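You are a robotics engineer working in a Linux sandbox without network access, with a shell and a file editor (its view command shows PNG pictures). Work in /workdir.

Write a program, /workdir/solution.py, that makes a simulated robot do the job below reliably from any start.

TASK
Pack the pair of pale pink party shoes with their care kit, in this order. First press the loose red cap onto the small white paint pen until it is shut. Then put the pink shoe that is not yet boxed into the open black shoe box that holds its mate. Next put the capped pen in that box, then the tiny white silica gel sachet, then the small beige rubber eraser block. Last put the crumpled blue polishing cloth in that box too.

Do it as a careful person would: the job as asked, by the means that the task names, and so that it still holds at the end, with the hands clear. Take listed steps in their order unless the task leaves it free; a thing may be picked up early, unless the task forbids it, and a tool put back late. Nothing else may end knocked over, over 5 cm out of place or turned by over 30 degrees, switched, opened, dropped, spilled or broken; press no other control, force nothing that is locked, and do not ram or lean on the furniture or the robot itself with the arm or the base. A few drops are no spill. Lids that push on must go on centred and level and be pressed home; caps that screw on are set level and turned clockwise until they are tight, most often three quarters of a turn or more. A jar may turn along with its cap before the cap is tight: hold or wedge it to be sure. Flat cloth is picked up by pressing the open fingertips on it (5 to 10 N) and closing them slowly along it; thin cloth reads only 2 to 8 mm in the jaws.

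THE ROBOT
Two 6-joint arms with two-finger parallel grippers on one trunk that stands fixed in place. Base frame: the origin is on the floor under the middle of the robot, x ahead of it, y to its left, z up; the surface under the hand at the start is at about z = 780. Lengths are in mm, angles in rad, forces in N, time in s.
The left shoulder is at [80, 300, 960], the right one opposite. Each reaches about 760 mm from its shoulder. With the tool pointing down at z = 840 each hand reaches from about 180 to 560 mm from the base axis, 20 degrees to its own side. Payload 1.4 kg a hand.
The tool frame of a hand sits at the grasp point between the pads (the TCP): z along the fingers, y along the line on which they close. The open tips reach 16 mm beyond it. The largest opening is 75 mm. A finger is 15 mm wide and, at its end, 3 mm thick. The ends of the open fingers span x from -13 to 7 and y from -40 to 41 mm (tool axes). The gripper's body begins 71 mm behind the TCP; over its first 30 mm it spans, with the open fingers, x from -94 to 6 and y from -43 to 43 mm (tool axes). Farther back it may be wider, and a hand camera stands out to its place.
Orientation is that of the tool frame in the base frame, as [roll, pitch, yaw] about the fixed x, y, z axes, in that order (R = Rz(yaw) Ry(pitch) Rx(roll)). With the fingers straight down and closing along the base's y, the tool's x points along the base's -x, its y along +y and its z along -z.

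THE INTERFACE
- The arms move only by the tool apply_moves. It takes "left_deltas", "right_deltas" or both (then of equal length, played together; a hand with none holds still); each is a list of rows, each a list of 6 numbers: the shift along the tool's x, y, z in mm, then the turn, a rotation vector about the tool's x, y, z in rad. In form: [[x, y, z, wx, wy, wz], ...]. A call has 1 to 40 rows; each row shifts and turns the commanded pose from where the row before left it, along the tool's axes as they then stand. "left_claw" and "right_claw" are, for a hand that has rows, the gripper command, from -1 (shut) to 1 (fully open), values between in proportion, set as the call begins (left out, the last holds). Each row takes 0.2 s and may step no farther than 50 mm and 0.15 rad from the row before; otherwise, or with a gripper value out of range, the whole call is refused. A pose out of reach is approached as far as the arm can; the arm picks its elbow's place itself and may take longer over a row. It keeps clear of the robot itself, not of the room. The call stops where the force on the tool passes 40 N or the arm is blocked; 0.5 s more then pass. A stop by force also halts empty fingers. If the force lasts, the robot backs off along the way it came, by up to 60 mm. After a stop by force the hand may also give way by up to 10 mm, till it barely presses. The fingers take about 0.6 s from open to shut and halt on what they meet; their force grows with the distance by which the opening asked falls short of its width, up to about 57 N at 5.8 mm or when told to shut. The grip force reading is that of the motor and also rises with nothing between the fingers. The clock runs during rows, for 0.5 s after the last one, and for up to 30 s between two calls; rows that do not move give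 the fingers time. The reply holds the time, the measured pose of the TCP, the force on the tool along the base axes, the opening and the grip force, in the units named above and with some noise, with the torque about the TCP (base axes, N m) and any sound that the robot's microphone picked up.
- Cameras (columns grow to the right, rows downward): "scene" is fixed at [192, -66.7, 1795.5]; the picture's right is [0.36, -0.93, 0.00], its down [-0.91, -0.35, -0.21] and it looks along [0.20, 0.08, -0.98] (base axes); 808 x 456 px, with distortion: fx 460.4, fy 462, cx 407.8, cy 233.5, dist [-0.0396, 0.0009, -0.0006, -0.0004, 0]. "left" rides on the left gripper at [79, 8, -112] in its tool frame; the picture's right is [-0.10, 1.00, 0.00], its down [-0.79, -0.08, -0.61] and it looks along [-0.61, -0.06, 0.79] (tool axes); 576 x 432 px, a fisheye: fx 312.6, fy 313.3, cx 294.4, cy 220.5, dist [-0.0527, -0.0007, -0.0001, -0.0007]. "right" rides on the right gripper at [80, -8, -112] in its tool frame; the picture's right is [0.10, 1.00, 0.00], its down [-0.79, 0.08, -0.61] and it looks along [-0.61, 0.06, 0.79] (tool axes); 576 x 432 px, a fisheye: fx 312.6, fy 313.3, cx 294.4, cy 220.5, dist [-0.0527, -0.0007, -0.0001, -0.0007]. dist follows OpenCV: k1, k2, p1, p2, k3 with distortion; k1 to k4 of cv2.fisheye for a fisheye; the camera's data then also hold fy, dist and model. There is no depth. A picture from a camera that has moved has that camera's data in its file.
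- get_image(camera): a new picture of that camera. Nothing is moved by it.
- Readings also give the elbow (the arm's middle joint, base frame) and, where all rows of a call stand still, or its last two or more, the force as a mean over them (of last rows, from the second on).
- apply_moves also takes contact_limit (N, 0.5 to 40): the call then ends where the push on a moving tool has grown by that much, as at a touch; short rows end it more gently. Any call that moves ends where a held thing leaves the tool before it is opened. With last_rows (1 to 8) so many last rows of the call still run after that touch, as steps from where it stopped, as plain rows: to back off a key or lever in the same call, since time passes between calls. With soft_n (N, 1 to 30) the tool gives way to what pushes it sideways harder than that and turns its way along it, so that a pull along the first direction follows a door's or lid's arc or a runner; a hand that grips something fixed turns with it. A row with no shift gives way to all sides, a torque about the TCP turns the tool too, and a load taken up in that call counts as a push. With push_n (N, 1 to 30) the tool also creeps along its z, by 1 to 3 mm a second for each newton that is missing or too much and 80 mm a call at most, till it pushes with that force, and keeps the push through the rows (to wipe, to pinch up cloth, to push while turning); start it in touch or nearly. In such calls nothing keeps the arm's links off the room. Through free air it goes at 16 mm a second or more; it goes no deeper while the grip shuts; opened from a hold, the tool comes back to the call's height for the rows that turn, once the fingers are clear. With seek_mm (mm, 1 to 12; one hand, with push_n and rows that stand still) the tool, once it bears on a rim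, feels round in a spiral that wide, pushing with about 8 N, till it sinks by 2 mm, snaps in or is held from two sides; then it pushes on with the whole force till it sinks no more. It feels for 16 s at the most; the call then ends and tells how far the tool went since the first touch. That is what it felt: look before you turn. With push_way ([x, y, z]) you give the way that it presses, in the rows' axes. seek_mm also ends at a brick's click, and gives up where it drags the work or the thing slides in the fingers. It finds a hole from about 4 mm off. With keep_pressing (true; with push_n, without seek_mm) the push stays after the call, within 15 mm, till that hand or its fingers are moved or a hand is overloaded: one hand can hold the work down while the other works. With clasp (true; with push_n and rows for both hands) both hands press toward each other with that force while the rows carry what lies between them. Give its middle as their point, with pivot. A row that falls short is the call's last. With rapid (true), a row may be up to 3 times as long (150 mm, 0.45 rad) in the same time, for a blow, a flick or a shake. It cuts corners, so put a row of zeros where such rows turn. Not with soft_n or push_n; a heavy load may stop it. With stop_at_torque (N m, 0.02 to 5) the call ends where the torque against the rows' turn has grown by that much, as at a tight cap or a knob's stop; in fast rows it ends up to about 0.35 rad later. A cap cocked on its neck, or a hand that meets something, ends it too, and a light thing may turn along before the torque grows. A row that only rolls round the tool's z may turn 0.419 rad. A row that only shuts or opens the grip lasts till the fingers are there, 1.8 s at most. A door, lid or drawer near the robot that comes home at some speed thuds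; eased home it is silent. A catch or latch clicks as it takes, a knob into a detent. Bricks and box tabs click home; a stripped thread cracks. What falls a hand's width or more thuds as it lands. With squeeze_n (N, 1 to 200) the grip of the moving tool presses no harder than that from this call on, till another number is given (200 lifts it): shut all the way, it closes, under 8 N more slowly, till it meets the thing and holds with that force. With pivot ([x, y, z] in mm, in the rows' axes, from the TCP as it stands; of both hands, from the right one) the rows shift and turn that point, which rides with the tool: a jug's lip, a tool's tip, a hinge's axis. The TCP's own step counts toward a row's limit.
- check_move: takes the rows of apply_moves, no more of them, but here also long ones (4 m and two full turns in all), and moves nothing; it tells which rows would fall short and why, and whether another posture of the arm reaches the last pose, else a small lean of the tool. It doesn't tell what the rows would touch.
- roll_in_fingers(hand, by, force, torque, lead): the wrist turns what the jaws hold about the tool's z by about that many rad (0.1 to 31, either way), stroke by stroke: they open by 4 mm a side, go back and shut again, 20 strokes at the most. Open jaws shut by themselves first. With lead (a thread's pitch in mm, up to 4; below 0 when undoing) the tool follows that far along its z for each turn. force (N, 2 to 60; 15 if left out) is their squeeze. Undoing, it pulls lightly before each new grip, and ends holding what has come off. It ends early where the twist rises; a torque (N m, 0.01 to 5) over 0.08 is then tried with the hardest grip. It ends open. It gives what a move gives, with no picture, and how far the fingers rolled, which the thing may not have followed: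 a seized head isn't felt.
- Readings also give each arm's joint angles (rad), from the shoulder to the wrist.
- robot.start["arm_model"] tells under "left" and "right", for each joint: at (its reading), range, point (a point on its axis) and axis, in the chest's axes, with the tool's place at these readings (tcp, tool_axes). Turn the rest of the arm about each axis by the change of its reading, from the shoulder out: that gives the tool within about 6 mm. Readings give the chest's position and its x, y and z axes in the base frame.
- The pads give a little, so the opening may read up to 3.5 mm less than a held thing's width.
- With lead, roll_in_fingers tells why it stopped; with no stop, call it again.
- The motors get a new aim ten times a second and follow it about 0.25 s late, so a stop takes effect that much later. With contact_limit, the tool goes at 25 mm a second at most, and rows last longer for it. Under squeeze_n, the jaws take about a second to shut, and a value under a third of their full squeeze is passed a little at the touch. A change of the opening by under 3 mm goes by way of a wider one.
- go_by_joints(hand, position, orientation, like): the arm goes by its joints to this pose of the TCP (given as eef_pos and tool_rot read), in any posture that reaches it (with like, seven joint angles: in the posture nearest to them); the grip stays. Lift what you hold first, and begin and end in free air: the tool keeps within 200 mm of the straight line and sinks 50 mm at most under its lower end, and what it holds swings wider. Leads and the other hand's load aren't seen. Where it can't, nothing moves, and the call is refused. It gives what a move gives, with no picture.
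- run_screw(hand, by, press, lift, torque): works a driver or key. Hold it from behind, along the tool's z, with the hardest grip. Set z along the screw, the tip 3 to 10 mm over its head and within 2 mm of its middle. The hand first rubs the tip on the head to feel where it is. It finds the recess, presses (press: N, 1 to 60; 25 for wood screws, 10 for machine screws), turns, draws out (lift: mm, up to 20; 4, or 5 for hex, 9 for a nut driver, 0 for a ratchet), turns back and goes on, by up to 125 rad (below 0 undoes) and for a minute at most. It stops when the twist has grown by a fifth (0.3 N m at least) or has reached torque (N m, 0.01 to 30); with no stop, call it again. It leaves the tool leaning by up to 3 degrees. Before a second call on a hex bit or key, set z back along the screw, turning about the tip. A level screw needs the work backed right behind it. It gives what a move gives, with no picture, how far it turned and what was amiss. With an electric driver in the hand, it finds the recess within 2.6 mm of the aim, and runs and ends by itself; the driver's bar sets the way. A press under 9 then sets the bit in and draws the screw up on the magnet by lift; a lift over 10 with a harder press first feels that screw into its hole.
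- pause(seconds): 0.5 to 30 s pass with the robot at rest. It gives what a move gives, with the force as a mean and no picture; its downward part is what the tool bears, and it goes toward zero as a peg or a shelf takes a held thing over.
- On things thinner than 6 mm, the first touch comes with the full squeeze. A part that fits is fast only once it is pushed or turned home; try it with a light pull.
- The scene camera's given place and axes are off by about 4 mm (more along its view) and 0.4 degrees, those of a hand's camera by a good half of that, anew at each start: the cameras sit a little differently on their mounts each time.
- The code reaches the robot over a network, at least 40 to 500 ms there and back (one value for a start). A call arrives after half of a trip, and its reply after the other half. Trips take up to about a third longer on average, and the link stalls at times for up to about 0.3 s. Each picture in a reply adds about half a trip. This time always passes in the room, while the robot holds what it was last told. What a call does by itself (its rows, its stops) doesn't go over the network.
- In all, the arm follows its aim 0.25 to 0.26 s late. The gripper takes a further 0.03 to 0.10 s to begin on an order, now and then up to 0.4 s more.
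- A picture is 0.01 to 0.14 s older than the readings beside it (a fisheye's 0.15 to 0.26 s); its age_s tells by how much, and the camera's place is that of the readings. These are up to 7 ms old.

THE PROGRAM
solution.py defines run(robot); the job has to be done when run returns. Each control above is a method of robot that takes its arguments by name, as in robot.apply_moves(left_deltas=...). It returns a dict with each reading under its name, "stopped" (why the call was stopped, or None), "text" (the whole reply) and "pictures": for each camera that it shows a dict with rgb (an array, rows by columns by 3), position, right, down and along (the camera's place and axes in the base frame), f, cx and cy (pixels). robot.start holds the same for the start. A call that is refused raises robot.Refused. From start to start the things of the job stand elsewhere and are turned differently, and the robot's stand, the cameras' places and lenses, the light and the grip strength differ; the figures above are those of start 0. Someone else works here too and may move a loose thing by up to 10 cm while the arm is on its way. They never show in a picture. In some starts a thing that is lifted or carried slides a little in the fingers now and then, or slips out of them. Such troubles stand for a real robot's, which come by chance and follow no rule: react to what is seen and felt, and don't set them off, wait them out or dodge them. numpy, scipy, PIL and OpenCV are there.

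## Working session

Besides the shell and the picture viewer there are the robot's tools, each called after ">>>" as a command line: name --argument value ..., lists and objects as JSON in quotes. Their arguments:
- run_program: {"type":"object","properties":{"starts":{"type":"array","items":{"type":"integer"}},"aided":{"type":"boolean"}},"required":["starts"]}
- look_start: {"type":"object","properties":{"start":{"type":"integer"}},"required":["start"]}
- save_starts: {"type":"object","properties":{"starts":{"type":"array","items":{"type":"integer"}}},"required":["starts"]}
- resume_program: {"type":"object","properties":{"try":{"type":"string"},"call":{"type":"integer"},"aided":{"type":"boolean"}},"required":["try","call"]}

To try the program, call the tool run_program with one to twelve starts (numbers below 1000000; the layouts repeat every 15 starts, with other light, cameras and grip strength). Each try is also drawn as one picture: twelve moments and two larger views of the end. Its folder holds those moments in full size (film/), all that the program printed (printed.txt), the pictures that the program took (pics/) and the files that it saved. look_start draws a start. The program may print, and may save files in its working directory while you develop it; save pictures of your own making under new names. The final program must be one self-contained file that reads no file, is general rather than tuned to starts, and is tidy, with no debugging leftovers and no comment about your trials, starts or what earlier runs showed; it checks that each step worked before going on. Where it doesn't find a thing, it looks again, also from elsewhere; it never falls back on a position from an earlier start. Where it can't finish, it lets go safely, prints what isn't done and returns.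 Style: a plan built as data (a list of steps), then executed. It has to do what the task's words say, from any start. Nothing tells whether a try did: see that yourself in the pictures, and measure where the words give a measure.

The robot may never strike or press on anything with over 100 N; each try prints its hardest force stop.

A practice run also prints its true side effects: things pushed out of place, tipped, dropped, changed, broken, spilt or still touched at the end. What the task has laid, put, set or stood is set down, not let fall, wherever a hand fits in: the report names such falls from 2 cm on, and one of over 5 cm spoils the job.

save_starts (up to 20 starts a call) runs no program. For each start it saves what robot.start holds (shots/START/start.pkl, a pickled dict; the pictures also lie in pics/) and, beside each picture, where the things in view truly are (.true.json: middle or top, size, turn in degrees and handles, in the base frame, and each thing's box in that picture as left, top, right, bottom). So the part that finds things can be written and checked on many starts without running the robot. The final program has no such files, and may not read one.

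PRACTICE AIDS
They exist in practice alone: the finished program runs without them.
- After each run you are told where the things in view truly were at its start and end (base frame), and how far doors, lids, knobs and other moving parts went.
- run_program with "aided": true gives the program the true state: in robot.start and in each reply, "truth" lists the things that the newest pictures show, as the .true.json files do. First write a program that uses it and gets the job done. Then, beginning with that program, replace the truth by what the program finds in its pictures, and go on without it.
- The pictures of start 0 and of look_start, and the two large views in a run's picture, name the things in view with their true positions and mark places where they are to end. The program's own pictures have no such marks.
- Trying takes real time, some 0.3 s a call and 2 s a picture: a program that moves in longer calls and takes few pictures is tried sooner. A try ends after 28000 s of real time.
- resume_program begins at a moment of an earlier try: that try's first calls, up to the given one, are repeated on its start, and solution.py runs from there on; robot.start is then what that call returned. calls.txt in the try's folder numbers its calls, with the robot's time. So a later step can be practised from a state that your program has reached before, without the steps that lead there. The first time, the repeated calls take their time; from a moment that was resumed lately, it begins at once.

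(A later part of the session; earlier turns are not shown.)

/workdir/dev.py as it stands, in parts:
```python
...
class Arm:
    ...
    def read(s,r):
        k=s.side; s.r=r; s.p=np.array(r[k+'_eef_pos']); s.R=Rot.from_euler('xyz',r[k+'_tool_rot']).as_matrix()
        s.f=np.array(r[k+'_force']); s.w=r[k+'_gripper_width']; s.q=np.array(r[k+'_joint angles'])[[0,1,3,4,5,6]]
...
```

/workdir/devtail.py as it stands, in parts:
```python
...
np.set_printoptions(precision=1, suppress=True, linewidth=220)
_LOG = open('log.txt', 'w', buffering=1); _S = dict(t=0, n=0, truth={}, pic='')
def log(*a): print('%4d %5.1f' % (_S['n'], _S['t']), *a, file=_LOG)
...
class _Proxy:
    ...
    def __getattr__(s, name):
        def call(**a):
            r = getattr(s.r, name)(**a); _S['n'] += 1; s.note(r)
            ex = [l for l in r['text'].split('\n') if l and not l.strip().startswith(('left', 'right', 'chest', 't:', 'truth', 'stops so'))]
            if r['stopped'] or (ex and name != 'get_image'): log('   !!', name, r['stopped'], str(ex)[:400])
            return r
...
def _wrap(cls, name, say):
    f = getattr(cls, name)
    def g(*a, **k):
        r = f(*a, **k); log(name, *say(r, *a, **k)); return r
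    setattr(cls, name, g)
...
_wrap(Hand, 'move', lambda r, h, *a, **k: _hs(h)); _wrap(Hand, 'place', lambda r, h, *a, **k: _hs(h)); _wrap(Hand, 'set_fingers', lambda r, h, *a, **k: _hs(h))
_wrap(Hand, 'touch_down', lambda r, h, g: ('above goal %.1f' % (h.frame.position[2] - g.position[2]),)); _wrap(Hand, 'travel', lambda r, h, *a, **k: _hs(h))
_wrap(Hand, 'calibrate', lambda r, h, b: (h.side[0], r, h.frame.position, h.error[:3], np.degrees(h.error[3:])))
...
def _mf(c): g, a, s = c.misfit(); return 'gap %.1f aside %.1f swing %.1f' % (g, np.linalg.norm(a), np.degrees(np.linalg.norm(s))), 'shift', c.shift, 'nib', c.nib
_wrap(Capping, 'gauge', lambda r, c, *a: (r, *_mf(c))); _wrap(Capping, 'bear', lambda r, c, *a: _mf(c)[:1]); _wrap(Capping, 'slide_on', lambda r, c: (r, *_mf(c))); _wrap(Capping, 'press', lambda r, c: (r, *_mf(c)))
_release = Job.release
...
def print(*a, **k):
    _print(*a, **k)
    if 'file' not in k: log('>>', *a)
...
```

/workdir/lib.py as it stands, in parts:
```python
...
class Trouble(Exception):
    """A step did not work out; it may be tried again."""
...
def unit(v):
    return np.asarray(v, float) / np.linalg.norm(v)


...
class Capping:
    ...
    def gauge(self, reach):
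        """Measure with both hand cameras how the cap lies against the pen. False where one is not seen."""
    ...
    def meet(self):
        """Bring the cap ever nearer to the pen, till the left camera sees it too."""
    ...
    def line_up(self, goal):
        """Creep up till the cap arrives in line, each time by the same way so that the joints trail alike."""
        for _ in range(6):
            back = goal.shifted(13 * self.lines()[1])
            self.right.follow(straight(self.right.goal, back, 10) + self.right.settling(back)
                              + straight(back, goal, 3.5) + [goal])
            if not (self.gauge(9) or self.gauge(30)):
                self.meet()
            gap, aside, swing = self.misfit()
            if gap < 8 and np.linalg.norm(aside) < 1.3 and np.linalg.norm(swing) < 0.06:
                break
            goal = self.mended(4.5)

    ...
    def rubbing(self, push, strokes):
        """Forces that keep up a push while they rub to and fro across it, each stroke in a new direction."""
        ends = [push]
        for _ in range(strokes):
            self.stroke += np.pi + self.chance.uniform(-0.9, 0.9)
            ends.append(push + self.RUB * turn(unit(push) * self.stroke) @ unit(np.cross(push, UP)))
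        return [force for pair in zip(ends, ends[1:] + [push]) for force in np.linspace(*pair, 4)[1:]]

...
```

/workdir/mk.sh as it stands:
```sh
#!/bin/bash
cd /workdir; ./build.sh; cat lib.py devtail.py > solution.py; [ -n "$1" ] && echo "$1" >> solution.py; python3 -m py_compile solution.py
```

```bash
cd /workdir && python3 - <<'E'
def sub(f,a,b):
    s=open(f).read(); assert s.count(a)==1,(f,a,s.count(a)); open(f,'w').write(s.replace(a,b))
sub('src/g_cap.py','''            if not (self.gauge(9) or self.gauge(30)):
                self.meet()''','''            if not (self.gauge(9) or self.gauge(30)):
                raise Trouble("the cameras lost sight of the nib or the cap")''')
sub('devtail.py','''            r = getattr(s.r, name)(**a); _S['n'] += 1''','''            if _time.time() - _T0 > 4300: log('WATCHDOG'); raise RuntimeError('watchdog')
            r = getattr(s.r, name)(**a); _S['n'] += 1''')
sub('devtail.py','''_LOG = open(''','''import time as _time; _T0 = _time.time()
_LOG = open(''')
sub('devtail.py',"lambda r, c, *a: _mf(c)[:1])","lambda r, c, *a: (*_mf(c)[:1], 'F', np.linalg.norm([r['left_force'], r['right_force']], axis=1)))")
sub('devtail.py',"_wrap(Hand, 'touch_down'","_wrap(Hand, 'sink', lambda r, h, *a: (r,)); _wrap(Hand, 'touch_down'")
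E
cat > t14.py <<'E'
# offline check of the gauge on recorded pictures is not possible without hands; check rubbing shapes only
from lib import *
c=object.__new__(Capping); c.chance,c.stroke=np.random.default_rng(0),0.0
w=unit([0,-.8,.6]); print(np.round(c.rubbing(3*w,4),1)[:6].tolist(), len(c.rubbing(3*w,4)), np.round(c.rubbing(16*w,0),1).tolist())
E
./mk.sh && python3 t14.py
```

```text
[[1.3, -2.2, 2.1], [2.6, -2.0, 2.3], [3.9, -1.8, 2.6], [1.3, -1.9, 2.5], [-1.3, -1.9, 2.4], [-3.9, -2.0, 2.3]] 15 [[0.0, -12.8, 9.6], [0.0, -12.8, 9.6], [0.0, -12.8, 9.6]]
```

>>> run_program --starts '[22,23,24,25,26,27,28,29,30,31,32,36]' --aided true

```text
start 22: the program ran to its end; ended at 444 s after 177 calls; force stops 0; side effects: none; picture: runs/021_start22/film.png
truly, at the start (base frame, mm): paint pen middle [345.0, 138.0, 786.0], turned -88.0 degrees; right party shoe middle [369.0, -230.0, 834.0], turned 82.0 degrees; open shoe box top [411.0, -57.0, 783.0], turned -92.0 degrees; silica gel sachet middle [383.0, 185.0, 781.0], turned 132.0 degrees; crepe eraser middle [478.0, 100.0, 788.0], turned -18.0 degrees; polishing cloth middle [700.0, -207.0, 788.0], its own corners [[702.0, -128.0, 803.0], [617.0, -239.0, 781.0], [664.0, -252.0, 791.0], [763.0, -201.0, 799.0]], 94% lying open; pink right shoe ankle chain middle [410.0, -266.0, 827.0], turned to 0.0 degrees (shut -70.0, open 70.0); short end of the ankle strap middle [467.0, -256.0, 865.0]; ankle strap middle [440.0, -215.0, 840.0]; shoe brush middle [372.0, -378.0, 796.0], turned 20.0 degrees; foam half insole middle [503.0, -296.0, 784.0], its own corners [[454.0, -263.0, 784.0], [434.0, -300.0, 784.0], [555.0, -331.0, 784.0], [569.0, -293.0, 784.0]], 100% lying open; hollow toe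 form middle [316.0, -222.0, 801.0], turned 82.0 degrees; worn insole middle [398.0, -413.0, 790.0], its own corners [[316.0, -395.0, 793.0], [298.0, -439.0, 790.0], [489.0, -403.0, 791.0], [494.0, -385.0, 786.0]], 100% lying open; suede brush middle [464.0, -436.0, 790.0], turned 16.0 degrees; pink left shoe ankle chain middle [355.0, -119.0, 831.0], turned to 0.0 degrees (shut -70.0, open 70.0); ankle strap middle [336.0, -109.0, 847.0]
truly, at the end (base frame, mm): paint pen middle [397.0, -69.0, 812.0], turned 48.0 degrees; right party shoe middle [404.0, -40.0, 841.0], turned 91.0 degrees; open shoe box top [412.0, -58.0, 783.0], turned -92.0 degrees; silica gel sachet middle [397.0, -31.0, 804.0], turned 45.0 degrees; crepe eraser middle [399.0, -4.0, 825.0], turned -98.0 degrees; polishing cloth middle [424.0, -41.0, 833.0], its own corners [[369.0, -18.0, 844.0], [429.0, -84.0, 811.0], [414.0, -55.0, 835.0], [451.0, -10.0, 865.0]], 48% lying open; lid of the front GOLD EU 36 box middle [339.0, 502.0, 938.0], turned -89.0 degrees; shoe box middle [339.0, 502.0, 910.0], turned -89.0 degrees; shoe box lid middle [335.0, 498.0, 850.0], turned -92.0 degrees; worn insole middle [397.0, -414.0, 790.0], its own corners [[315.0, -395.0, 793.0], [297.0, -440.0, 790.0], [488.0, -404.0, 791.0], [493.0, -386.0, 787.0]], 100% lying open; shoe box lid middle [382.0, -564.0, 850.0], turned -95.0 degrees; shoe brush middle [371.0, -380.0, 796.0], turned 19.0 degrees; shoe box middle [335.0, 498.0, 822.0], turned -92.0 degrees; shoe box middle [382.0, -564.0, 822.0], turned -95.0 degrees; suede brush middle [464.0, -436.0, 790.0], turned 16.0 degrees; ankle strap middle [336.0, -123.0, 847.0]
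truly, parts that move: pink right shoe ankle chain turns from -70 (shut) to 70 (open) degrees: 0 at the start, -70 to 61.7 on the way, 36.6 at the end; pink left shoe ankle chain turns from -70 (shut) to 70 (open) degrees: 0 at the start, -4.8 to 0 on the way, -1 at the end
Done: press the cap onto the pen
Done: put the shoe into the box
Done: put the pen into the box
Done: put the sachet into the box
Done: put the eraser into the box
Done: put the cloth into the box

start 23: the program ran to its end; ended at 414 s after 170 calls; force stops 0; side effects: none; picture: runs/021_start23/film.png
truly, at the start (base frame, mm): paint pen middle [345.0, 138.0, 786.0], turned -88.0 degrees; right party shoe middle [398.0, -223.0, 834.0], turned 99.0 degrees; open shoe box top [411.0, -57.0, 783.0], turned -92.0 degrees; silica gel sachet middle [425.0, 220.0, 781.0], turned -134.0 degrees; crepe eraser middle [490.0, 133.0, 788.0], turned -27.0 degrees; polishing cloth middle [700.0, -207.0, 788.0], its own corners [[702.0, -128.0, 803.0], [617.0, -239.0, 781.0], [664.0, -252.0, 791.0], [763.0, -201.0, 799.0]], 94% lying open; pink right shoe ankle chain middle [447.0, -247.0, 827.0], turned to 0.0 degrees (shut -70.0, open 70.0); shoe brush middle [372.0, -378.0, 796.0], turned 20.0 degrees; hollow toe form middle [344.0, -231.0, 801.0], turned 99.0 degrees; short end of the ankle strap middle [499.0, -221.0, 866.0]; ankle strap middle [461.0, -192.0, 841.0]; foam half insole middle [503.0, -296.0, 784.0], its own corners [[454.0, -263.0, 784.0], [434.0, -300.0, 784.0], [555.0, -331.0, 784.0], [569.0, -293.0, 784.0]], 100% lying open; worn insole middle [398.0, -413.0, 790.0], its own corners [[316.0, -395.0, 793.0], [298.0, -439.0, 790.0], [489.0, -403.0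, 791.0], [494.0, -385.0, 786.0]], 100% lying open; suede brush middle [464.0, -436.0, 790.0], turned 16.0 degrees; pink left shoe ankle chain middle [355.0, -119.0, 831.0], turned to 0.0 degrees (shut -70.0, open 70.0); ankle strap middle [336.0, -109.0, 847.0]
truly, at the end (base frame, mm): paint pen middle [398.0, -47.0, 815.0], turned 2.0 degrees; right party shoe middle [399.0, -35.0, 840.0], turned 93.0 degrees; open shoe box top [412.0, -55.0, 783.0], turned -92.0 degrees; silica gel sachet middle [417.0, -9.0, 817.0], turned -173.0 degrees; crepe eraser middle [319.0, -6.0, 815.0], turned -106.0 degrees; polishing cloth middle [384.0, -18.0, 825.0], its own corners [[384.0, -64.0, 825.0], [369.0, -65.0, 790.0], [378.0, -39.0, 824.0], [366.0, 16.0, 838.0]], 34% lying open; lid of the front GOLD EU 36 box middle [339.0, 502.0, 938.0], turned -89.0 degrees; shoe box middle [339.0, 502.0, 910.0], turned -89.0 degrees; shoe box lid middle [335.0, 498.0, 850.0], turned -92.0 degrees; worn insole middle [398.0, -413.0, 790.0], its own corners [[316.0, -395.0, 793.0], [298.0, -439.0, 790.0], [489.0, -403.0, 791.0], [494.0, -385.0, 786.0]], 100% lying open; shoe box lid middle [382.0, -564.0, 850.0], turned -95.0 degrees; shoe brush middle [372.0, -378.0, 796.0], turned 20.0 degrees; shoe box middle [335.0, 498.0, 822.0], turned -92.0 degrees; shoe box middle [382.0, -564.0, 822.0], turned -95.0 degrees; suede brush middle [464.0, -436.0, 790.0], turned 16.0 degrees; foam half insole middle [503.0, -296.0, 784.0], its own corners [[454.0, -263.0, 784.0], [434.0, -300.0, 784.0], [555.0, -331.0, 784.0], [569.0, -293.0, 784.0]], 100% lying open
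truly, parts that move: pink right shoe ankle chain turns from -70 (shut) to 70 (open) degrees: 0 at the start, -70 to 9.4 on the way, 4.1 at the end; pink left shoe ankle chain turns from -70 (shut) to 70 (open) degrees: 0 at the start, -5.1 to 0.4 on the way, -2.3 at the end
Done: press the cap onto the pen
Done: put the shoe into the box
Done: put the pen into the box
Done: put the sachet into the box
Done: put the eraser into the box
Done: put the cloth into the box

start 24: the program ran to its end; ended at 460 s after 173 calls; force stops 0; side effects: none; picture: runs/021_start24/film.png
truly, at the start (base frame, mm): paint pen middle [345.0, 188.0, 786.0], turned -88.0 degrees; right party shoe middle [344.0, -153.0, 834.0], turned 88.0 degrees; open shoe box top [411.0, -7.0, 783.0], turned -92.0 degrees; silica gel sachet middle [585.0, 283.0, 781.0], turned -39.0 degrees; crepe eraser middle [525.0, 199.0, 788.0], turned -23.0 degrees; polishing cloth middle [700.0, -157.0, 788.0], its own corners [[702.0, -78.0, 803.0], [617.0, -189.0, 781.0], [664.0, -202.0, 791.0], [763.0, -151.0, 799.0]], 94% lying open; shoe brush middle [372.0, -328.0, 796.0], turned 20.0 degrees; worn insole middle [398.0, -363.0, 790.0], its own corners [[316.0, -345.0, 793.0], [298.0, -389.0, 790.0], [489.0, -353.0, 791.0], [494.0, -335.0, 786.0]], 100% lying open; pink right shoe ankle chain middle [388.0, -185.0, 827.0], turned to 0.0 degrees (shut -70.0, open 70.0); short end of the ankle strap middle [445.0, -168.0, 866.0]; suede brush middle [464.0, -386.0, 790.0], turned 16.0 degrees; foam half insole middle [503.0, -246.0, 784.0], its own corners [[454.0, -213.0, 784.0], [434.0, -250.0, 784.0], [555.0, -281.0, 784.0], [569.0, -243.0, 784.0]], 100% lying open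; ankle strap middle [412.0, -133.0, 841.0]; pen cap middle [310.0, 171.0, 796.0], turned -90.0 degrees; hollow toe form middle [291.0, -151.0, 801.0], turned 88.0 degrees; shoe box lid middle [382.0, -514.0, 850.0], turned -95.0 degrees
truly, at the end (base frame, mm): paint pen middle [405.0, 3.0, 812.0], turned 171.0 degrees; right party shoe middle [408.0, 15.0, 841.0], turned 93.0 degrees; open shoe box top [412.0, -7.0, 783.0], turned -92.0 degrees; silica gel sachet middle [324.0, 41.0, 811.0], turned -143.0 degrees; crepe eraser middle [401.0, 13.0, 826.0], turned -83.0 degrees; polishing cloth middle [407.0, 29.0, 839.0], its own corners [[350.0, 51.0, 827.0], [362.0, -25.0, 827.0], [405.0, -11.0, 839.0], [441.0, 76.0, 835.0]], 62% lying open; lid of the front GOLD EU 36 box middle [339.0, 552.0, 938.0], turned -89.0 degrees; shoe box lid middle [382.0, -514.0, 850.0], turned -95.0 degrees; shoe box middle [339.0, 552.0, 910.0], turned -89.0 degrees; shoe box lid middle [335.0, 548.0, 850.0], turned -92.0 degrees; worn insole middle [398.0, -363.0, 790.0], its own corners [[316.0, -345.0, 793.0], [298.0, -389.0, 790.0], [489.0, -353.0, 791.0], [494.0, -335.0, 786.0]], 100% lying open; shoe box middle [382.0, -514.0, 822.0], turned -95.0 degrees; shoe brush middle [372.0, -328.0, 796.0], turned 20.0 degrees; shoe box middle [335.0, 548.0, 822.0], turned -92.0 degrees; suede brush middle [464.0, -386.0, 790.0], turned 16.0 degrees; foam half insole middle [503.0, -246.0, 784.0], its own corners [[454.0, -213.0, 784.0], [434.0, -250.0, 784.0], [555.0, -281.0, 784.0], [569.0, -243.0, 784.0]], 100% lying open
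truly, parts that move: pink right shoe ankle chain turns from -70 (shut) to 70 (open) degrees: 0 at the start, -70 to 11.6 on the way, -0.8 at the end; pink left shoe ankle chain turns from -70 (shut) to 70 (open) degrees: 0 at the start, -3.1 to 1.2 on the way, -3.1 at the end
Done: press the cap onto the pen
Done: put the shoe into the box
Done: put the pen into the box
Done: put the sachet into the box
Done: put the eraser into the box
Done: put the cloth into the box

start 25: the program ran to its end; ended at 389 s after 176 calls; force stops 0; side effects: none; picture: runs/021_start25/film.png
truly, at the start (base frame, mm): paint pen middle [345.0, 138.0, 786.0], turned -88.0 degrees; right party shoe middle [407.0, -213.0, 834.0], turned -84.0 degrees; open shoe box top [411.0, -57.0, 783.0], turned -92.0 degrees; silica gel sachet middle [549.0, 229.0, 781.0], turned -67.0 degrees; crepe eraser middle [547.0, 154.0, 788.0], turned 103.0 degrees; polishing cloth middle [700.0, -207.0, 788.0], its own corners [[702.0, -128.0, 803.0], [617.0, -239.0, 781.0], [664.0, -252.0, 791.0], [763.0, -201.0, 799.0]], 94% lying open; ankle strap middle [343.0, -242.0, 841.0]; shoe brush middle [372.0, -378.0, 796.0], turned 20.0 degrees; short end of the ankle strap middle [307.0, -212.0, 866.0]; pink right shoe ankle chain middle [359.0, -187.0, 827.0], turned to 0.0 degrees (shut -70.0, open 70.0); foam half insole middle [503.0, -296.0, 784.0], its own corners [[454.0, -263.0, 784.0], [434.0, -300.0, 784.0], [555.0, -331.0, 784.0], [569.0, -293.0, 784.0]], 100% lying open; hollow toe form middle [461.0, -207.0, 801.0], turned -84.0 degrees; worn insole middle [398.0, -413.0, 790.0], its own corners [[316.0, -395.0, 793.0], [298.0, -439.0, 790.0], [489.0, -403.0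, 791.0], [494.0, -385.0, 786.0]], 100% lying open; suede brush middle [464.0, -436.0, 790.0], turned 16.0 degrees; pink left shoe ankle chain middle [355.0, -119.0, 831.0], turned to 0.0 degrees (shut -70.0, open 70.0); ankle strap middle [336.0, -109.0, 847.0]
truly, at the end (base frame, mm): paint pen middle [413.0, -57.0, 810.0], turned -3.0 degrees; right party shoe middle [415.0, -11.0, 839.0], turned -94.0 degrees; open shoe box top [409.0, -53.0, 783.0], turned -92.0 degrees; silica gel sachet middle [440.0, 4.0, 805.0], turned -92.0 degrees; crepe eraser middle [423.0, -8.0, 826.0], turned 116.0 degrees; polishing cloth middle [499.0, -39.0, 812.0], its own corners [[477.0, -1.0, 854.0], [426.0, -57.0, 807.0], [474.0, -64.0, 805.0], [550.0, -9.0, 805.0]], 51% lying open; lid of the front GOLD EU 36 box middle [339.0, 502.0, 938.0], turned -89.0 degrees; shoe box middle [339.0, 502.0, 910.0], turned -89.0 degrees; shoe box lid middle [335.0, 498.0, 850.0], turned -92.0 degrees; shoe box middle [335.0, 498.0, 822.0], turned -92.0 degrees; worn insole middle [398.0, -413.0, 790.0], its own corners [[316.0, -395.0, 793.0], [298.0, -439.0, 790.0], [489.0, -403.0, 791.0], [494.0, -385.0, 786.0]], 100% lying open; shoe box lid middle [382.0, -564.0, 850.0], turned -95.0 degrees; shoe brush middle [372.0, -378.0, 796.0], turned 20.0 degrees; shoe box middle [382.0, -564.0, 822.0], turned -95.0 degrees; suede brush middle [464.0, -436.0, 790.0], turned 16.0 degrees; foam half insole middle [503.0, -296.0, 784.0], its own corners [[454.0, -263.0, 784.0], [434.0, -300.0, 784.0], [555.0, -331.0, 784.0], [569.0, -293.0, 784.0]], 100% lying open
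truly, parts that move: pink right shoe ankle chain turns from -70 (shut) to 70 (open) degrees: 0 at the start, -70 to 9.3 on the way, -0.6 at the end; pink left shoe ankle chain turns from -70 (shut) to 70 (open) degrees: 0 at the start, -2.4 to 0.4 on the way, -2.4 at the end; lighter button slides from 0 (shut) to 4 (open) mm: -0 at the start, -0 to -0 on the way, -0 at the end
Done: press the cap onto the pen
Done: put the shoe into the box
Done: put the pen into the box
Done: put the sachet into the box
Done: put the eraser into the box
Done: put the cloth into the box

start 26: the program ran to its end; ended at 376 s after 172 calls; force stops 0; side effects: none; picture: runs/021_start26/film.png
truly, at the start (base frame, mm): paint pen middle [345.0, 138.0, 786.0], turned -88.0 degrees; right party shoe middle [355.0, -232.0, 834.0], turned 89.0 degrees; open shoe box top [411.0, -57.0, 783.0], turned -92.0 degrees; silica gel sachet middle [354.0, 234.0, 781.0], turned 17.0 degrees; crepe eraser middle [397.0, 86.0, 788.0], turned -17.0 degrees; polishing cloth middle [700.0, -207.0, 788.0], its own corners [[702.0, -128.0, 803.0], [617.0, -239.0, 781.0], [664.0, -252.0, 791.0], [763.0, -201.0, 799.0]], 94% lying open; pink right shoe ankle chain middle [399.0, -263.0, 827.0], turned to 0.0 degrees (shut -70.0, open 70.0); short end of the ankle strap middle [455.0, -245.0, 866.0]; ankle strap middle [422.0, -211.0, 841.0]; shoe brush middle [372.0, -378.0, 796.0], turned 20.0 degrees; foam half insole middle [503.0, -296.0, 784.0], its own corners [[454.0, -263.0, 784.0], [434.0, -300.0, 784.0], [555.0, -331.0, 784.0], [569.0, -293.0, 784.0]], 100% lying open; worn insole middle [398.0, -413.0, 790.0], its own corners [[316.0, -395.0, 793.0], [298.0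, -439.0, 790.0], [489.0, -403.0, 791.0], [494.0, -385.0, 786.0]], 100% lying open; hollow toe form middle [301.0, -231.0, 801.0], turned 89.0 degrees; suede brush middle [464.0, -436.0, 790.0], turned 16.0 degrees; pink left shoe ankle chain middle [355.0, -119.0, 831.0], turned to 0.0 degrees (shut -70.0, open 70.0); ankle strap middle [336.0, -109.0, 847.0]
truly, at the end (base frame, mm): paint pen middle [415.0, -52.0, 825.0], turned 159.0 degrees; right party shoe middle [396.0, -36.0, 841.0], turned 90.0 degrees; open shoe box top [411.0, -57.0, 783.0], turned -92.0 degrees; silica gel sachet middle [386.0, -44.0, 804.0], turned 59.0 degrees; crepe eraser middle [414.0, -94.0, 825.0], turned 57.0 degrees; polishing cloth middle [386.0, -16.0, 829.0], its own corners [[353.0, -43.0, 830.0], [389.0, -69.0, 811.0], [380.0, -33.0, 829.0], [395.0, 4.0, 865.0]], 40% lying open; shoe box lid middle [335.0, 498.0, 850.0], turned -92.0 degrees; shoe box lid middle [382.0, -564.0, 850.0], turned -95.0 degrees; worn insole middle [398.0, -413.0, 790.0], its own corners [[316.0, -395.0, 793.0], [298.0, -439.0, 790.0], [489.0, -403.0, 791.0], [494.0, -385.0, 786.0]], 100% lying open; shoe brush middle [372.0, -378.0, 796.0], turned 20.0 degrees; shoe box middle [335.0, 498.0, 822.0], turned -92.0 degrees; shoe box middle [382.0, -564.0, 822.0], turned -95.0 degrees; suede brush middle [464.0, -436.0, 790.0], turned 16.0 degrees; foam half insole middle [503.0, -296.0, 784.0], its own corners [[454.0, -263.0, 784.0], [434.0, -300.0, 784.0], [555.0, -331.0, 784.0], [569.0, -293.0, 784.0]], 100% lying open; ankle strap middle [339.0, -116.0, 847.0]; pink left shoe ankle chain middle [359.0, -126.0, 831.0], turned to 1.2 degrees (shut -70.0, open 70.0)
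truly, parts that move: pink right shoe ankle chain turns from -70 (shut) to 70 (open) degrees: 0 at the start, -70 to 16.8 on the way, 4.4 at the end; pink left shoe ankle chain turns from -70 (shut) to 70 (open) degrees: 0 at the start, 0 to 1.3 on the way, 1.2 at the end
Done: press the cap onto the pen
Done: put the shoe into the box
Done: put the pen into the box
Done: put the sachet into the box
Done: put the eraser into the box
Done: put the cloth into the box

start 27: the program ran to its end; ended at 278 s after 117 calls; force stops 0; side effects: none; picture: runs/021_start27/film.png
truly, at the start (base frame, mm): paint pen middle [345.0, 138.0, 786.0], turned -88.0 degrees; right party shoe middle [365.0, -221.0, 834.0], turned -103.0 degrees; open shoe box top [411.0, -57.0, 783.0], turned -92.0 degrees; silica gel sachet middle [476.0, 290.0, 781.0], turned 101.0 degrees; crepe eraser middle [518.0, 121.0, 788.0], turned 138.0 degrees; polishing cloth middle [700.0, -207.0, 788.0], its own corners [[702.0, -128.0, 803.0], [617.0, -239.0, 781.0], [664.0, -252.0, 791.0], [763.0, -201.0, 799.0]], 94% lying open; shoe brush middle [372.0, -378.0, 796.0], turned 20.0 degrees; hollow toe form middle [417.0, -233.0, 801.0], turned -103.0 degrees; ankle strap middle [295.0, -227.0, 841.0]; foam half insole middle [503.0, -296.0, 784.0], its own corners [[454.0, -263.0, 784.0], [434.0, -300.0, 784.0], [555.0, -331.0, 784.0], [569.0, -293.0, 784.0]], 100% lying open; pink right shoe ankle chain middle [328.0, -181.0, 827.0], turned to 0.0 degrees (shut -70.0, open 70.0); worn insole middle [398.0, -413.0, 790.0], its own corners [[316.0, -395.0, 793.0], [298.0, -439.0, 790.0], [489.0, -403.0, 791.0], [494.0, -385.0, 786.0]], 100% lying open; short end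 of the ankle strap middle [270.0, -186.0, 866.0]; suede brush middle [464.0, -436.0, 790.0], turned 16.0 degrees; pink left shoe ankle chain middle [355.0, -119.0, 831.0], turned to 0.0 degrees (shut -70.0, open 70.0); ankle strap middle [336.0, -109.0, 847.0]
truly, at the end (base frame, mm): paint pen middle [345.0, 138.0, 786.0], turned -88.0 degrees; right party shoe middle [365.0, -221.0, 834.0], turned -103.0 degrees; open shoe box top [411.0, -57.0, 783.0], turned -92.0 degrees; silica gel sachet middle [476.0, 290.0, 781.0], turned 101.0 degrees; crepe eraser middle [518.0, 121.0, 788.0], turned 138.0 degrees; polishing cloth middle [700.0, -207.0, 788.0], its own corners [[702.0, -128.0, 803.0], [617.0, -239.0, 781.0], [664.0, -252.0, 791.0], [763.0, -201.0, 799.0]], 94% lying open; lid of the front GOLD EU 36 box middle [339.0, 502.0, 938.0], turned -89.0 degrees; shoe box middle [339.0, 502.0, 910.0], turned -89.0 degrees; shoe box lid middle [335.0, 498.0, 850.0], turned -92.0 degrees; shoe box middle [335.0, 498.0, 822.0], turned -92.0 degrees; worn insole middle [398.0, -413.0, 790.0], its own corners [[316.0, -395.0, 793.0], [298.0, -439.0, 790.0], [489.0, -403.0, 791.0], [494.0, -385.0, 786.0]], 100% lying open; ankle strap middle [295.0, -227.0, 841.0]; shoe box lid middle [382.0, -564.0, 850.0], turned -95.0 degrees; shoe brush middle [372.0, -378.0, 796.0], turned 20.0 degrees; short end of the ankle strap middle [270.0, -186.0, 866.0]; shoe box middle [382.0, -564.0, 822.0], turned -95.0 degrees
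truly, parts that move: pink right shoe ankle chain turns from -70 (shut) to 70 (open) degrees: 0 at the start, 0 to 0 on the way, 0 at the end; pink left shoe ankle chain turns from -70 (shut) to 70 (open) degrees: 0 at the start, 0 to 0 on the way, 0 at the end
press the cap onto the pen: a move was stopped: stopped in row 7 (right hand): the held thing left the tool; the commanded pose is now the measured one
press the cap onto the pen: the cap is not found
press the cap onto the pen: the cap is not found
press the cap onto the pen: the cap is not found
press the cap onto the pen: the cap is not found
Not done: press the cap onto the pen; put the shoe into the box; put the pen into the box; put the sachet into the box; put the eraser into the box; put the cloth into the box

start 28: the program ran to its end; ended at 472 s after 191 calls; force stops 0; side effects: none; picture: runs/021_start28/film.png
truly, at the start (base frame, mm): paint pen middle [345.0, 138.0, 786.0], turned -88.0 degrees; right party shoe middle [351.0, -222.0, 834.0], turned -92.0 degrees; open shoe box top [411.0, -57.0, 783.0], turned -92.0 degrees; silica gel sachet middle [344.0, 271.0, 781.0], turned -95.0 degrees; crepe eraser middle [464.0, 98.0, 788.0], turned -57.0 degrees; polishing cloth middle [700.0, -207.0, 788.0], its own corners [[702.0, -128.0, 803.0], [617.0, -239.0, 781.0], [664.0, -252.0, 791.0], [763.0, -201.0, 799.0]], 94% lying open; shoe brush middle [372.0, -378.0, 796.0], turned 20.0 degrees; hollow toe form middle [404.0, -224.0, 801.0], turned -92.0 degrees; ankle strap middle [282.0, -241.0, 841.0]; foam half insole middle [503.0, -296.0, 784.0], its own corners [[454.0, -263.0, 784.0], [434.0, -300.0, 784.0], [555.0, -331.0, 784.0], [569.0, -293.0,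 784.0]], 100% lying open; worn insole middle [398.0, -413.0, 790.0], its own corners [[316.0, -395.0, 793.0], [298.0, -439.0, 790.0], [489.0, -403.0, 791.0], [494.0, -385.0, 786.0]], 100% lying open; pink right shoe ankle chain middle [307.0, -189.0, 827.0], turned to 0.0 degrees (shut -70.0, open 70.0); short end of the ankle strap middle [250.0, -205.0, 865.0]; suede brush middle [464.0, -436.0, 790.0], turned 16.0 degrees; pink left shoe ankle chain middle [355.0, -119.0, 831.0], turned to 0.0 degrees (shut -70.0, open 70.0); ankle strap middle [336.0, -109.0, 847.0]
truly, at the end (base frame, mm): paint pen middle [413.0, -33.0, 811.0], turned -25.0 degrees; right party shoe middle [416.0, -15.0, 839.0], turned -97.0 degrees; open shoe box top [410.0, -55.0, 783.0], turned -93.0 degrees; silica gel sachet middle [403.0, -8.0, 818.0], turned 175.0 degrees; crepe eraser middle [405.0, -103.0, 821.0], turned -100.0 degrees; polishing cloth middle [434.0, -31.0, 825.0], its own corners [[395.0, -46.0, 828.0], [416.0, -76.0, 827.0], [423.0, -54.0, 838.0], [453.0, 21.0, 823.0]], 42% lying open; lid of the front GOLD EU 36 box middle [339.0, 502.0, 938.0], turned -89.0 degrees; shoe box middle [339.0, 502.0, 910.0], turned -89.0 degrees; shoe box lid middle [335.0, 498.0, 850.0], turned -92.0 degrees; worn insole middle [398.0, -413.0, 790.0], its own corners [[316.0, -395.0, 793.0], [298.0, -439.0, 790.0], [489.0, -403.0, 791.0], [494.0, -385.0, 786.0]], 100% lying open; shoe box middle [335.0, 498.0, 822.0], turned -92.0 degrees; shoe brush middle [372.0, -378.0, 796.0], turned 20.0 degrees; shoe box lid middle [382.0, -564.0, 850.0], turned -95.0 degrees; shoe box middle [382.0, -564.0, 822.0], turned -95.0 degrees; suede brush middle [464.0, -436.0, 790.0], turned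 16.0 degrees; ankle strap middle [333.0, -122.0, 847.0]
truly, parts that move: pink right shoe ankle chain turns from -70 (shut) to 70 (open) degrees: 0 at the start, -68.2 to 4.3 on the way, -0.7 at the end; pink left shoe ankle chain turns from -70 (shut) to 70 (open) degrees: 0 at the start, -6 to 0.6 on the way, -3 at the end
press the cap onto the pen: the pen is not where it was seen
Done: press the cap onto the pen
Done: put the shoe into the box
Done: put the pen into the box
Done: put the sachet into the box
Done: put the eraser into the box
Done: put the cloth into the box

start 29: the program ran to its end; ended at 402 s after 176 calls; force stops 0; side effects: none; picture: runs/021_start29/film.png
truly, at the start (base frame, mm): paint pen middle [345.0, 138.0, 786.0], turned -88.0 degrees; right party shoe middle [365.0, -221.0, 834.0], turned -103.0 degrees; open shoe box top [411.0, -57.0, 783.0], turned -92.0 degrees; silica gel sachet middle [517.0, 333.0, 781.0], turned 97.0 degrees; crepe eraser middle [443.0, 103.0, 788.0], turned -49.0 degrees; polishing cloth middle [700.0, -207.0, 788.0], its own corners [[702.0, -128.0, 803.0], [617.0, -239.0, 781.0], [664.0, -252.0, 791.0], [763.0, -201.0, 799.0]], 94% lying open; hollow toe form middle [417.0, -233.0, 801.0], turned -103.0 degrees; shoe brush middle [372.0, -378.0, 796.0], turned 20.0 degrees; ankle strap middle [295.0, -227.0, 841.0]; foam half insole middle [503.0, -296.0, 784.0], its own corners [[454.0, -263.0, 784.0], [434.0, -300.0, 784.0], [555.0, -331.0, 784.0], [569.0, -293.0, 784.0]], 100% lying open; pink right shoe ankle chain middle [328.0, -181.0, 827.0], turned to 0.0 degrees (shut -70.0, open 70.0); worn insole middle [398.0, -413.0, 790.0], its own corners [[316.0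, -395.0, 793.0], [298.0, -439.0, 790.0], [489.0, -403.0, 791.0], [494.0, -385.0, 786.0]], 100% lying open; short end of the ankle strap middle [270.0, -186.0, 866.0]; suede brush middle [464.0, -436.0, 790.0], turned 16.0 degrees; pink left shoe ankle chain middle [355.0, -119.0, 831.0], turned to 0.0 degrees (shut -70.0, open 70.0); ankle strap middle [336.0, -109.0, 847.0]
truly, at the end (base frame, mm): paint pen middle [397.0, -62.0, 808.0], turned 177.0 degrees; right party shoe middle [399.0, -17.0, 841.0], turned -91.0 degrees; open shoe box top [411.0, -57.0, 783.0], turned -92.0 degrees; silica gel sachet middle [511.0, -67.0, 786.0], turned 105.0 degrees; crepe eraser middle [514.0, -63.0, 796.0], turned 7.0 degrees; polishing cloth middle [417.0, -20.0, 825.0], its own corners [[373.0, -30.0, 818.0], [408.0, -81.0, 810.0], [432.0, -41.0, 827.0], [404.0, 17.0, 812.0]], 35% lying open; lid of the front GOLD EU 36 box middle [339.0, 502.0, 938.0], turned -89.0 degrees; shoe box middle [339.0, 502.0, 910.0], turned -89.0 degrees; shoe box lid middle [335.0, 498.0, 850.0], turned -92.0 degrees; shoe box middle [335.0, 498.0, 822.0], turned -92.0 degrees; worn insole middle [398.0, -413.0, 790.0], its own corners [[316.0, -395.0, 793.0], [298.0, -439.0, 790.0], [489.0, -403.0, 791.0], [494.0, -385.0, 786.0]], 100% lying open; shoe brush middle [372.0, -378.0, 796.0], turned 20.0 degrees; shoe box lid middle [382.0, -564.0, 850.0], turned -95.0 degrees; shoe box middle [382.0, -564.0, 822.0], turned -95.0 degrees; suede brush middle [464.0, -436.0, 790.0], turned 16.0 degrees; ankle strap middle [329.0, -117.0, 846.0]
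truly, parts that move: pink right shoe ankle chain turns from -70 (shut) to 70 (open) degrees: 0 at the start, -70 to 0 on the way, -7.7 at the end; pink left shoe ankle chain turns from -70 (shut) to 70 (open) degrees: 0 at the start, 0 to 2.9 on the way, 2.9 at the end
Done: press the cap onto the pen
Done: put the shoe into the box
Done: put the pen into the box
Done: put the sachet into the box
Done: put the eraser into the box
Done: put the cloth into the box

start 30: the program ran to its end; ended at 406 s after 176 calls; force stops 0; side effects: none; picture: runs/021_start30/film.png
truly, at the start (base frame, mm): paint pen middle [345.0, 188.0, 786.0], turned -88.0 degrees; right party shoe middle [340.0, -188.0, 834.0], turned 95.0 degrees; open shoe box top [411.0, -7.0, 783.0], turned -92.0 degrees; silica gel sachet middle [542.0, 241.0, 781.0], turned 73.0 degrees; crepe eraser middle [508.0, 179.0, 788.0], turned -18.0 degrees; polishing cloth middle [700.0, -157.0, 788.0], its own corners [[702.0, -78.0, 803.0], [617.0, -189.0, 781.0], [664.0, -202.0, 791.0], [763.0, -151.0, 799.0]], 94% lying open; shoe brush middle [372.0, -328.0, 796.0], turned 20.0 degrees; pink right shoe ankle chain middle [387.0, -215.0, 827.0], turned to 0.0 degrees (shut -70.0, open 70.0); worn insole middle [398.0, -363.0, 790.0], its own corners [[316.0, -345.0, 793.0], [298.0, -389.0, 790.0], [489.0, -353.0, 791.0], [494.0, -335.0, 786.0]], 100% lying open; short end of the ankle strap middle [441.0, -189.0, 865.0]; ankle strap middle [404.0, -161.0, 841.0]; suede brush middle [464.0, -386.0, 790.0], turned 16.0 degrees; foam half insole middle [503.0, -246.0, 784.0], its own corners [[454.0, -213.0, 784.0], [434.0, -250.0, 784.0], [555.0, -281.0, 784.0], [569.0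, -243.0, 784.0]], 100% lying open; pen cap middle [310.0, 171.0, 796.0], turned -90.0 degrees; hollow toe form middle [286.0, -193.0, 801.0], turned 95.0 degrees; shoe box lid middle [382.0, -514.0, 850.0], turned -95.0 degrees
truly, at the end (base frame, mm): paint pen middle [408.0, -31.0, 812.0], turned -135.0 degrees; right party shoe middle [407.0, 7.0, 840.0], turned 91.0 degrees; open shoe box top [416.0, -12.0, 783.0], turned -92.0 degrees; silica gel sachet middle [406.0, 30.0, 819.0], turned 42.0 degrees; crepe eraser middle [317.0, 44.0, 815.0], turned -90.0 degrees; polishing cloth middle [416.0, 17.0, 830.0], its own corners [[357.0, 7.0, 839.0], [432.0, -47.0, 809.0], [422.0, -6.0, 831.0], [409.0, 55.0, 849.0]], 45% lying open; lid of the front GOLD EU 36 box middle [339.0, 552.0, 938.0], turned -89.0 degrees; shoe box middle [339.0, 552.0, 910.0], turned -89.0 degrees; shoe box lid middle [382.0, -514.0, 850.0], turned -95.0 degrees; shoe box lid middle [335.0, 548.0, 850.0], turned -92.0 degrees; worn insole middle [398.0, -363.0, 790.0], its own corners [[316.0, -345.0, 793.0], [298.0, -389.0, 790.0], [489.0, -353.0, 791.0], [494.0, -335.0, 786.0]], 100% lying open; shoe box middle [382.0, -514.0, 822.0], turned -95.0 degrees; shoe box middle [335.0, 548.0, 822.0], turned -92.0 degrees; shoe brush middle [372.0, -328.0, 796.0], turned 20.0 degrees; suede brush middle [464.0, -386.0, 790.0], turned 16.0 degrees; foam half insole middle [503.0, -246.0, 784.0], its own corners [[454.0, -213.0, 784.0], [434.0, -250.0, 784.0], [555.0, -281.0, 784.0], [569.0, -243.0, 784.0]], 100% lying open
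truly, parts that move: pink right shoe ankle chain turns from -70 (shut) to 70 (open) degrees: 0 at the start, -70 to 61.7 on the way, 1.8 at the end; pink left shoe ankle chain turns from -70 (shut) to 70 (open) degrees: 0 at the start, -4.1 to 1.4 on the way, -1.3 at the end
Done: press the cap onto the pen
Done: put the shoe into the box
Done: put the pen into the box
Done: put the sachet into the box
Done: put the eraser into the box
Done: put the cloth into the box

start 31: the program ran to its end; ended at 390 s after 178 calls; force stops 0; side effects: none; picture: runs/021_start31/film.png
truly, at the start (base frame, mm): paint pen middle [345.0, 138.0, 786.0], turned -88.0 degrees; right party shoe middle [365.0, -221.0, 834.0], turned -103.0 degrees; open shoe box top [411.0, -57.0, 783.0], turned -92.0 degrees; silica gel sachet middle [495.0, 233.0, 781.0], turned -103.0 degrees; crepe eraser middle [462.0, 158.0, 788.0], turned -18.0 degrees; polishing cloth middle [700.0, -207.0, 788.0], its own corners [[702.0, -128.0, 803.0], [617.0, -239.0, 781.0], [664.0, -252.0, 791.0], [763.0, -201.0, 799.0]], 94% lying open; shoe brush middle [372.0, -378.0, 796.0], turned 20.0 degrees; hollow toe form middle [417.0, -233.0, 801.0], turned -103.0 degrees; ankle strap middle [295.0, -227.0, 841.0]; foam half insole middle [503.0, -296.0, 784.0], its own corners [[454.0, -263.0, 784.0], [434.0, -300.0, 784.0], [555.0, -331.0, 784.0], [569.0, -293.0, 784.0]], 100% lying open; pink right shoe ankle chain middle [328.0, -181.0, 827.0], turned to 0.0 degrees (shut -70.0, open 70.0); worn insole middle [398.0, -413.0, 790.0], its own corners [[316.0, -395.0, 793.0], [298.0, -439.0, 790.0], [489.0, -403.0, 791.0], [494.0, -385.0, 786.0]], 100% lying open; short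 end of the ankle strap middle [270.0, -186.0, 866.0]; suede brush middle [464.0, -436.0, 790.0], turned 16.0 degrees; pink left shoe ankle chain middle [355.0, -119.0, 831.0], turned to 0.0 degrees (shut -70.0, open 70.0); ankle strap middle [336.0, -109.0, 847.0]
truly, at the end (base frame, mm): paint pen middle [402.0, -53.0, 811.0], turned -11.0 degrees; right party shoe middle [413.0, -15.0, 839.0], turned -98.0 degrees; open shoe box top [411.0, -55.0, 783.0], turned -92.0 degrees; silica gel sachet middle [431.0, -3.0, 808.0], turned -113.0 degrees; crepe eraser middle [424.0, -10.0, 826.0], turned -98.0 degrees; polishing cloth middle [412.0, -61.0, 839.0], its own corners [[394.0, -73.0, 817.0], [415.0, -117.0, 798.0], [418.0, -87.0, 835.0], [408.0, -8.0, 863.0]], 32% lying open; lid of the front GOLD EU 36 box middle [339.0, 502.0, 938.0], turned -89.0 degrees; shoe box middle [339.0, 502.0, 910.0], turned -89.0 degrees; shoe box lid middle [335.0, 498.0, 850.0], turned -92.0 degrees; shoe box lid middle [382.0, -564.0, 850.0], turned -95.0 degrees; worn insole middle [398.0, -413.0, 790.0], its own corners [[316.0, -395.0, 793.0], [298.0, -439.0, 790.0], [489.0, -403.0, 791.0], [494.0, -385.0, 786.0]], 100% lying open; shoe box middle [335.0, 498.0, 822.0], turned -92.0 degrees; shoe brush middle [372.0, -378.0, 796.0], turned 20.0 degrees; shoe box middle [382.0, -564.0, 822.0], turned -95.0 degrees; suede brush middle [464.0, -436.0, 790.0], turned 16.0 degrees; foam half insole middle [503.0, -296.0, 784.0], its own corners [[454.0, -263.0, 784.0], [434.0, -300.0, 784.0], [555.0, -331.0, 784.0], [569.0, -293.0, 784.0]], 100% lying open
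truly, parts that move: pink right shoe ankle chain turns from -70 (shut) to 70 (open) degrees: 0 at the start, -69.2 to 9.3 on the way, 3.8 at the end; pink left shoe ankle chain turns from -70 (shut) to 70 (open) degrees: 0 at the start, 0 to 1.1 on the way, 1.1 at the end; lighter button slides from 0 (shut) to 4 (open) mm: -0 at the start, -0 to -0 on the way, -0 at the end
Done: press the cap onto the pen
Done: put the shoe into the box
Done: put the pen into the box
Done: put the sachet into the box
Done: put the eraser into the box
Done: put the cloth into the box

start 32: the program ran to its end; ended at 380 s after 176 calls; force stops 1, the hardest at 40 N; side effects: none; picture: runs/021_start32/film.png
truly, at the start (base frame, mm): paint pen middle [395.0, 138.0, 786.0], turned -88.0 degrees; right party shoe middle [415.0, -221.0, 834.0], turned -103.0 degrees; open shoe box top [461.0, -57.0, 783.0], turned -92.0 degrees; silica gel sachet middle [571.0, 245.0, 781.0], turned 101.0 degrees; crepe eraser middle [559.0, 140.0, 788.0], turned 178.0 degrees; polishing cloth middle [750.0, -207.0, 788.0], its own corners [[752.0, -128.0, 803.0], [667.0, -239.0, 781.0], [714.0, -252.0, 791.0], [813.0, -201.0, 799.0]], 94% lying open; ankle strap middle [345.0, -227.0, 841.0]; shoe brush middle [422.0, -378.0, 796.0], turned 20.0 degrees; hollow toe form middle [467.0, -233.0, 801.0], turned -103.0 degrees; pink right shoe ankle chain middle [378.0, -181.0, 827.0], turned to 0.0 degrees (shut -70.0, open 70.0); short end of the ankle strap middle [320.0, -186.0, 866.0]; worn insole middle [448.0, -413.0, 790.0], its own corners [[366.0, -395.0, 793.0], [348.0, -439.0, 790.0], [539.0, -403.0, 791.0], [544.0, -385.0, 786.0]], 100% lying open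; foam half insole middle [553.0, -296.0, 784.0], its own corners [[504.0, -263.0, 784.0], [484.0, -300.0, 784.0], [605.0, -331.0, 784.0], [619.0, -293.0, 784.0]], 100% lying open; pink left shoe ankle chain middle [405.0, -119.0, 831.0], turned to 0.0 degrees (shut -70.0, open 70.0); ankle strap middle [386.0, -109.0, 847.0]; shoe box lid middle [385.0, 498.0, 850.0], turned -92.0 degrees
truly, at the end (base frame, mm): paint pen middle [456.0, -80.0, 807.0], turned -19.0 degrees; right party shoe middle [465.0, -18.0, 840.0], turned -96.0 degrees; open shoe box top [460.0, -55.0, 783.0], turned -92.0 degrees; silica gel sachet middle [485.0, -15.0, 806.0], turned -13.0 degrees; crepe eraser middle [463.0, -74.0, 824.0], turned 83.0 degrees; polishing cloth middle [561.0, -46.0, 814.0], its own corners [[511.0, -70.0, 789.0], [517.0, -85.0, 817.0], [560.0, -63.0, 831.0], [582.0, -24.0, 784.0]], 38% lying open; lid of the front GOLD EU 36 box middle [389.0, 502.0, 938.0], turned -89.0 degrees; shoe box middle [389.0, 502.0, 910.0], turned -89.0 degrees; shoe box lid middle [385.0, 498.0, 850.0], turned -92.0 degrees; shoe box middle [385.0, 498.0, 822.0], turned -92.0 degrees; worn insole middle [448.0, -413.0, 790.0], its own corners [[366.0, -395.0, 793.0], [348.0, -439.0, 790.0], [539.0, -403.0, 791.0], [544.0, -385.0, 786.0]], 100% lying open; shoe box lid middle [432.0, -564.0, 850.0], turned -95.0 degrees; shoe brush middle [422.0, -378.0, 796.0], turned 20.0 degrees; shoe box middle [432.0, -564.0, 822.0], turned -95.0 degrees; ankle strap middle [384.0, -116.0, 846.0]; pink left shoe ankle chain middle [405.0, -125.0, 831.0], turned to 1.3 degrees (shut -70.0, open 70.0)
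truly, parts that move: pink right shoe ankle chain turns from -70 (shut) to 70 (open) degrees: 0 at the start, -70 to 0 on the way, -6.4 at the end; pink left shoe ankle chain turns from -70 (shut) to 70 (open) degrees: 0 at the start, 0 to 1.3 on the way, 1.3 at the end
Done: press the cap onto the pen
Done: put the shoe into the box
Done: put the pen into the box
Done: put the sachet into the box
Done: put the eraser into the box
put the cloth into the box: a move was stopped: stopped in row 6 (right hand): the force on the tool passed its limit at 40 N (the readings are from after the stop); the commanded pose is now the measured one
Done: put the cloth into the box

start 36: the program ran to its end; ended at 417 s after 179 calls; force stops 0; side effects: none; picture: runs/021_start36/film.png
truly, at the start (base frame, mm): paint pen middle [345.0, 138.0, 786.0], turned -88.0 degrees; right party shoe middle [399.0, -249.0, 836.0], turned 88.0 degrees; open shoe box top [411.0, -57.0, 783.0], turned -92.0 degrees; silica gel sachet middle [328.0, 201.0, 781.0], turned 96.0 degrees; crepe eraser middle [378.0, 83.0, 788.0], turned 160.0 degrees; polishing cloth middle [700.0, -207.0, 788.0], its own corners [[702.0, -128.0, 803.0], [617.0, -239.0, 781.0], [664.0, -252.0, 791.0], [763.0, -201.0, 799.0]], 94% lying open; pink right shoe ankle chain middle [444.0, -281.0, 831.0], turned to 0.0 degrees (shut -70.0, open 70.0); short end of the ankle strap middle [499.0, -263.0, 871.0]; shoe brush middle [372.0, -379.0, 796.0], turned 19.0 degrees; hollow toe form middle [346.0, -247.0, 801.0], turned 88.0 degrees; ankle strap middle [501.0, -233.0, 827.0]; worn insole middle [398.0, -413.0, 790.0], its own corners [[316.0, -395.0, 793.0], [298.0, -439.0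, 790.0], [489.0, -403.0, 791.0], [494.0, -385.0, 786.0]], 100% lying open; foam half insole middle [523.0, -295.0, 784.0], its own corners [[474.0, -261.0, 783.0], [454.0, -299.0, 784.0], [575.0, -330.0, 784.0], [589.0, -292.0, 784.0]], 100% lying open; suede brush middle [464.0, -436.0, 790.0], turned 16.0 degrees; pink left shoe ankle chain middle [355.0, -119.0, 831.0], turned to 0.0 degrees (shut -70.0, open 70.0); ankle strap middle [336.0, -109.0, 847.0]
truly, at the end (base frame, mm): paint pen middle [396.0, -35.0, 814.0], turned -170.0 degrees; right party shoe middle [403.0, -37.0, 840.0], turned 94.0 degrees; open shoe box top [410.0, -58.0, 783.0], turned -91.0 degrees; silica gel sachet middle [299.0, -24.0, 803.0], turned 70.0 degrees; crepe eraser middle [303.0, -10.0, 808.0], turned -154.0 degrees; polishing cloth middle [391.0, -43.0, 830.0], its own corners [[380.0, 14.0, 843.0], [324.0, -68.0, 831.0], [363.0, -48.0, 830.0], [442.0, -51.0, 827.0]], 59% lying open; lid of the front GOLD EU 36 box middle [339.0, 502.0, 938.0], turned -89.0 degrees; shoe box lid middle [335.0, 498.0, 850.0], turned -92.0 degrees; worn insole middle [398.0, -413.0, 790.0], its own corners [[316.0, -395.0, 793.0], [298.0, -439.0, 790.0], [489.0, -403.0, 791.0], [494.0, -385.0, 786.0]], 100% lying open; shoe box lid middle [382.0, -564.0, 850.0], turned -95.0 degrees; shoe brush middle [372.0, -379.0, 796.0], turned 19.0 degrees; shoe box middle [382.0, -564.0, 822.0], turned -95.0 degrees; suede brush middle [464.0, -436.0, 790.0], turned 16.0 degrees; ankle strap middle [334.0, -123.0, 847.0]; pink left shoe ankle chain middle [355.0, -132.0, 831.0], turned to 1.1 degrees (shut -70.0, open 70.0); foam half insole middle [523.0, -296.0, 784.0], its own corners [[473.0,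 -262.0, 784.0], [453.0, -300.0, 784.0], [575.0, -330.0, 784.0], [589.0, -292.0, 784.0]], 100% lying open
truly, parts that move: pink right shoe ankle chain turns from -70 (shut) to 70 (open) degrees: 0 at the start, -70 to 10.3 on the way, 2.8 at the end; pink left shoe ankle chain turns from -70 (shut) to 70 (open) degrees: 0 at the start, 0 to 1.2 on the way, 1.1 at the end
Done: press the cap onto the pen
Done: put the shoe into the box
Done: put the pen into the box
Done: put the sachet into the box
Done: put the eraser into the box
Done: put the cloth into the box
```

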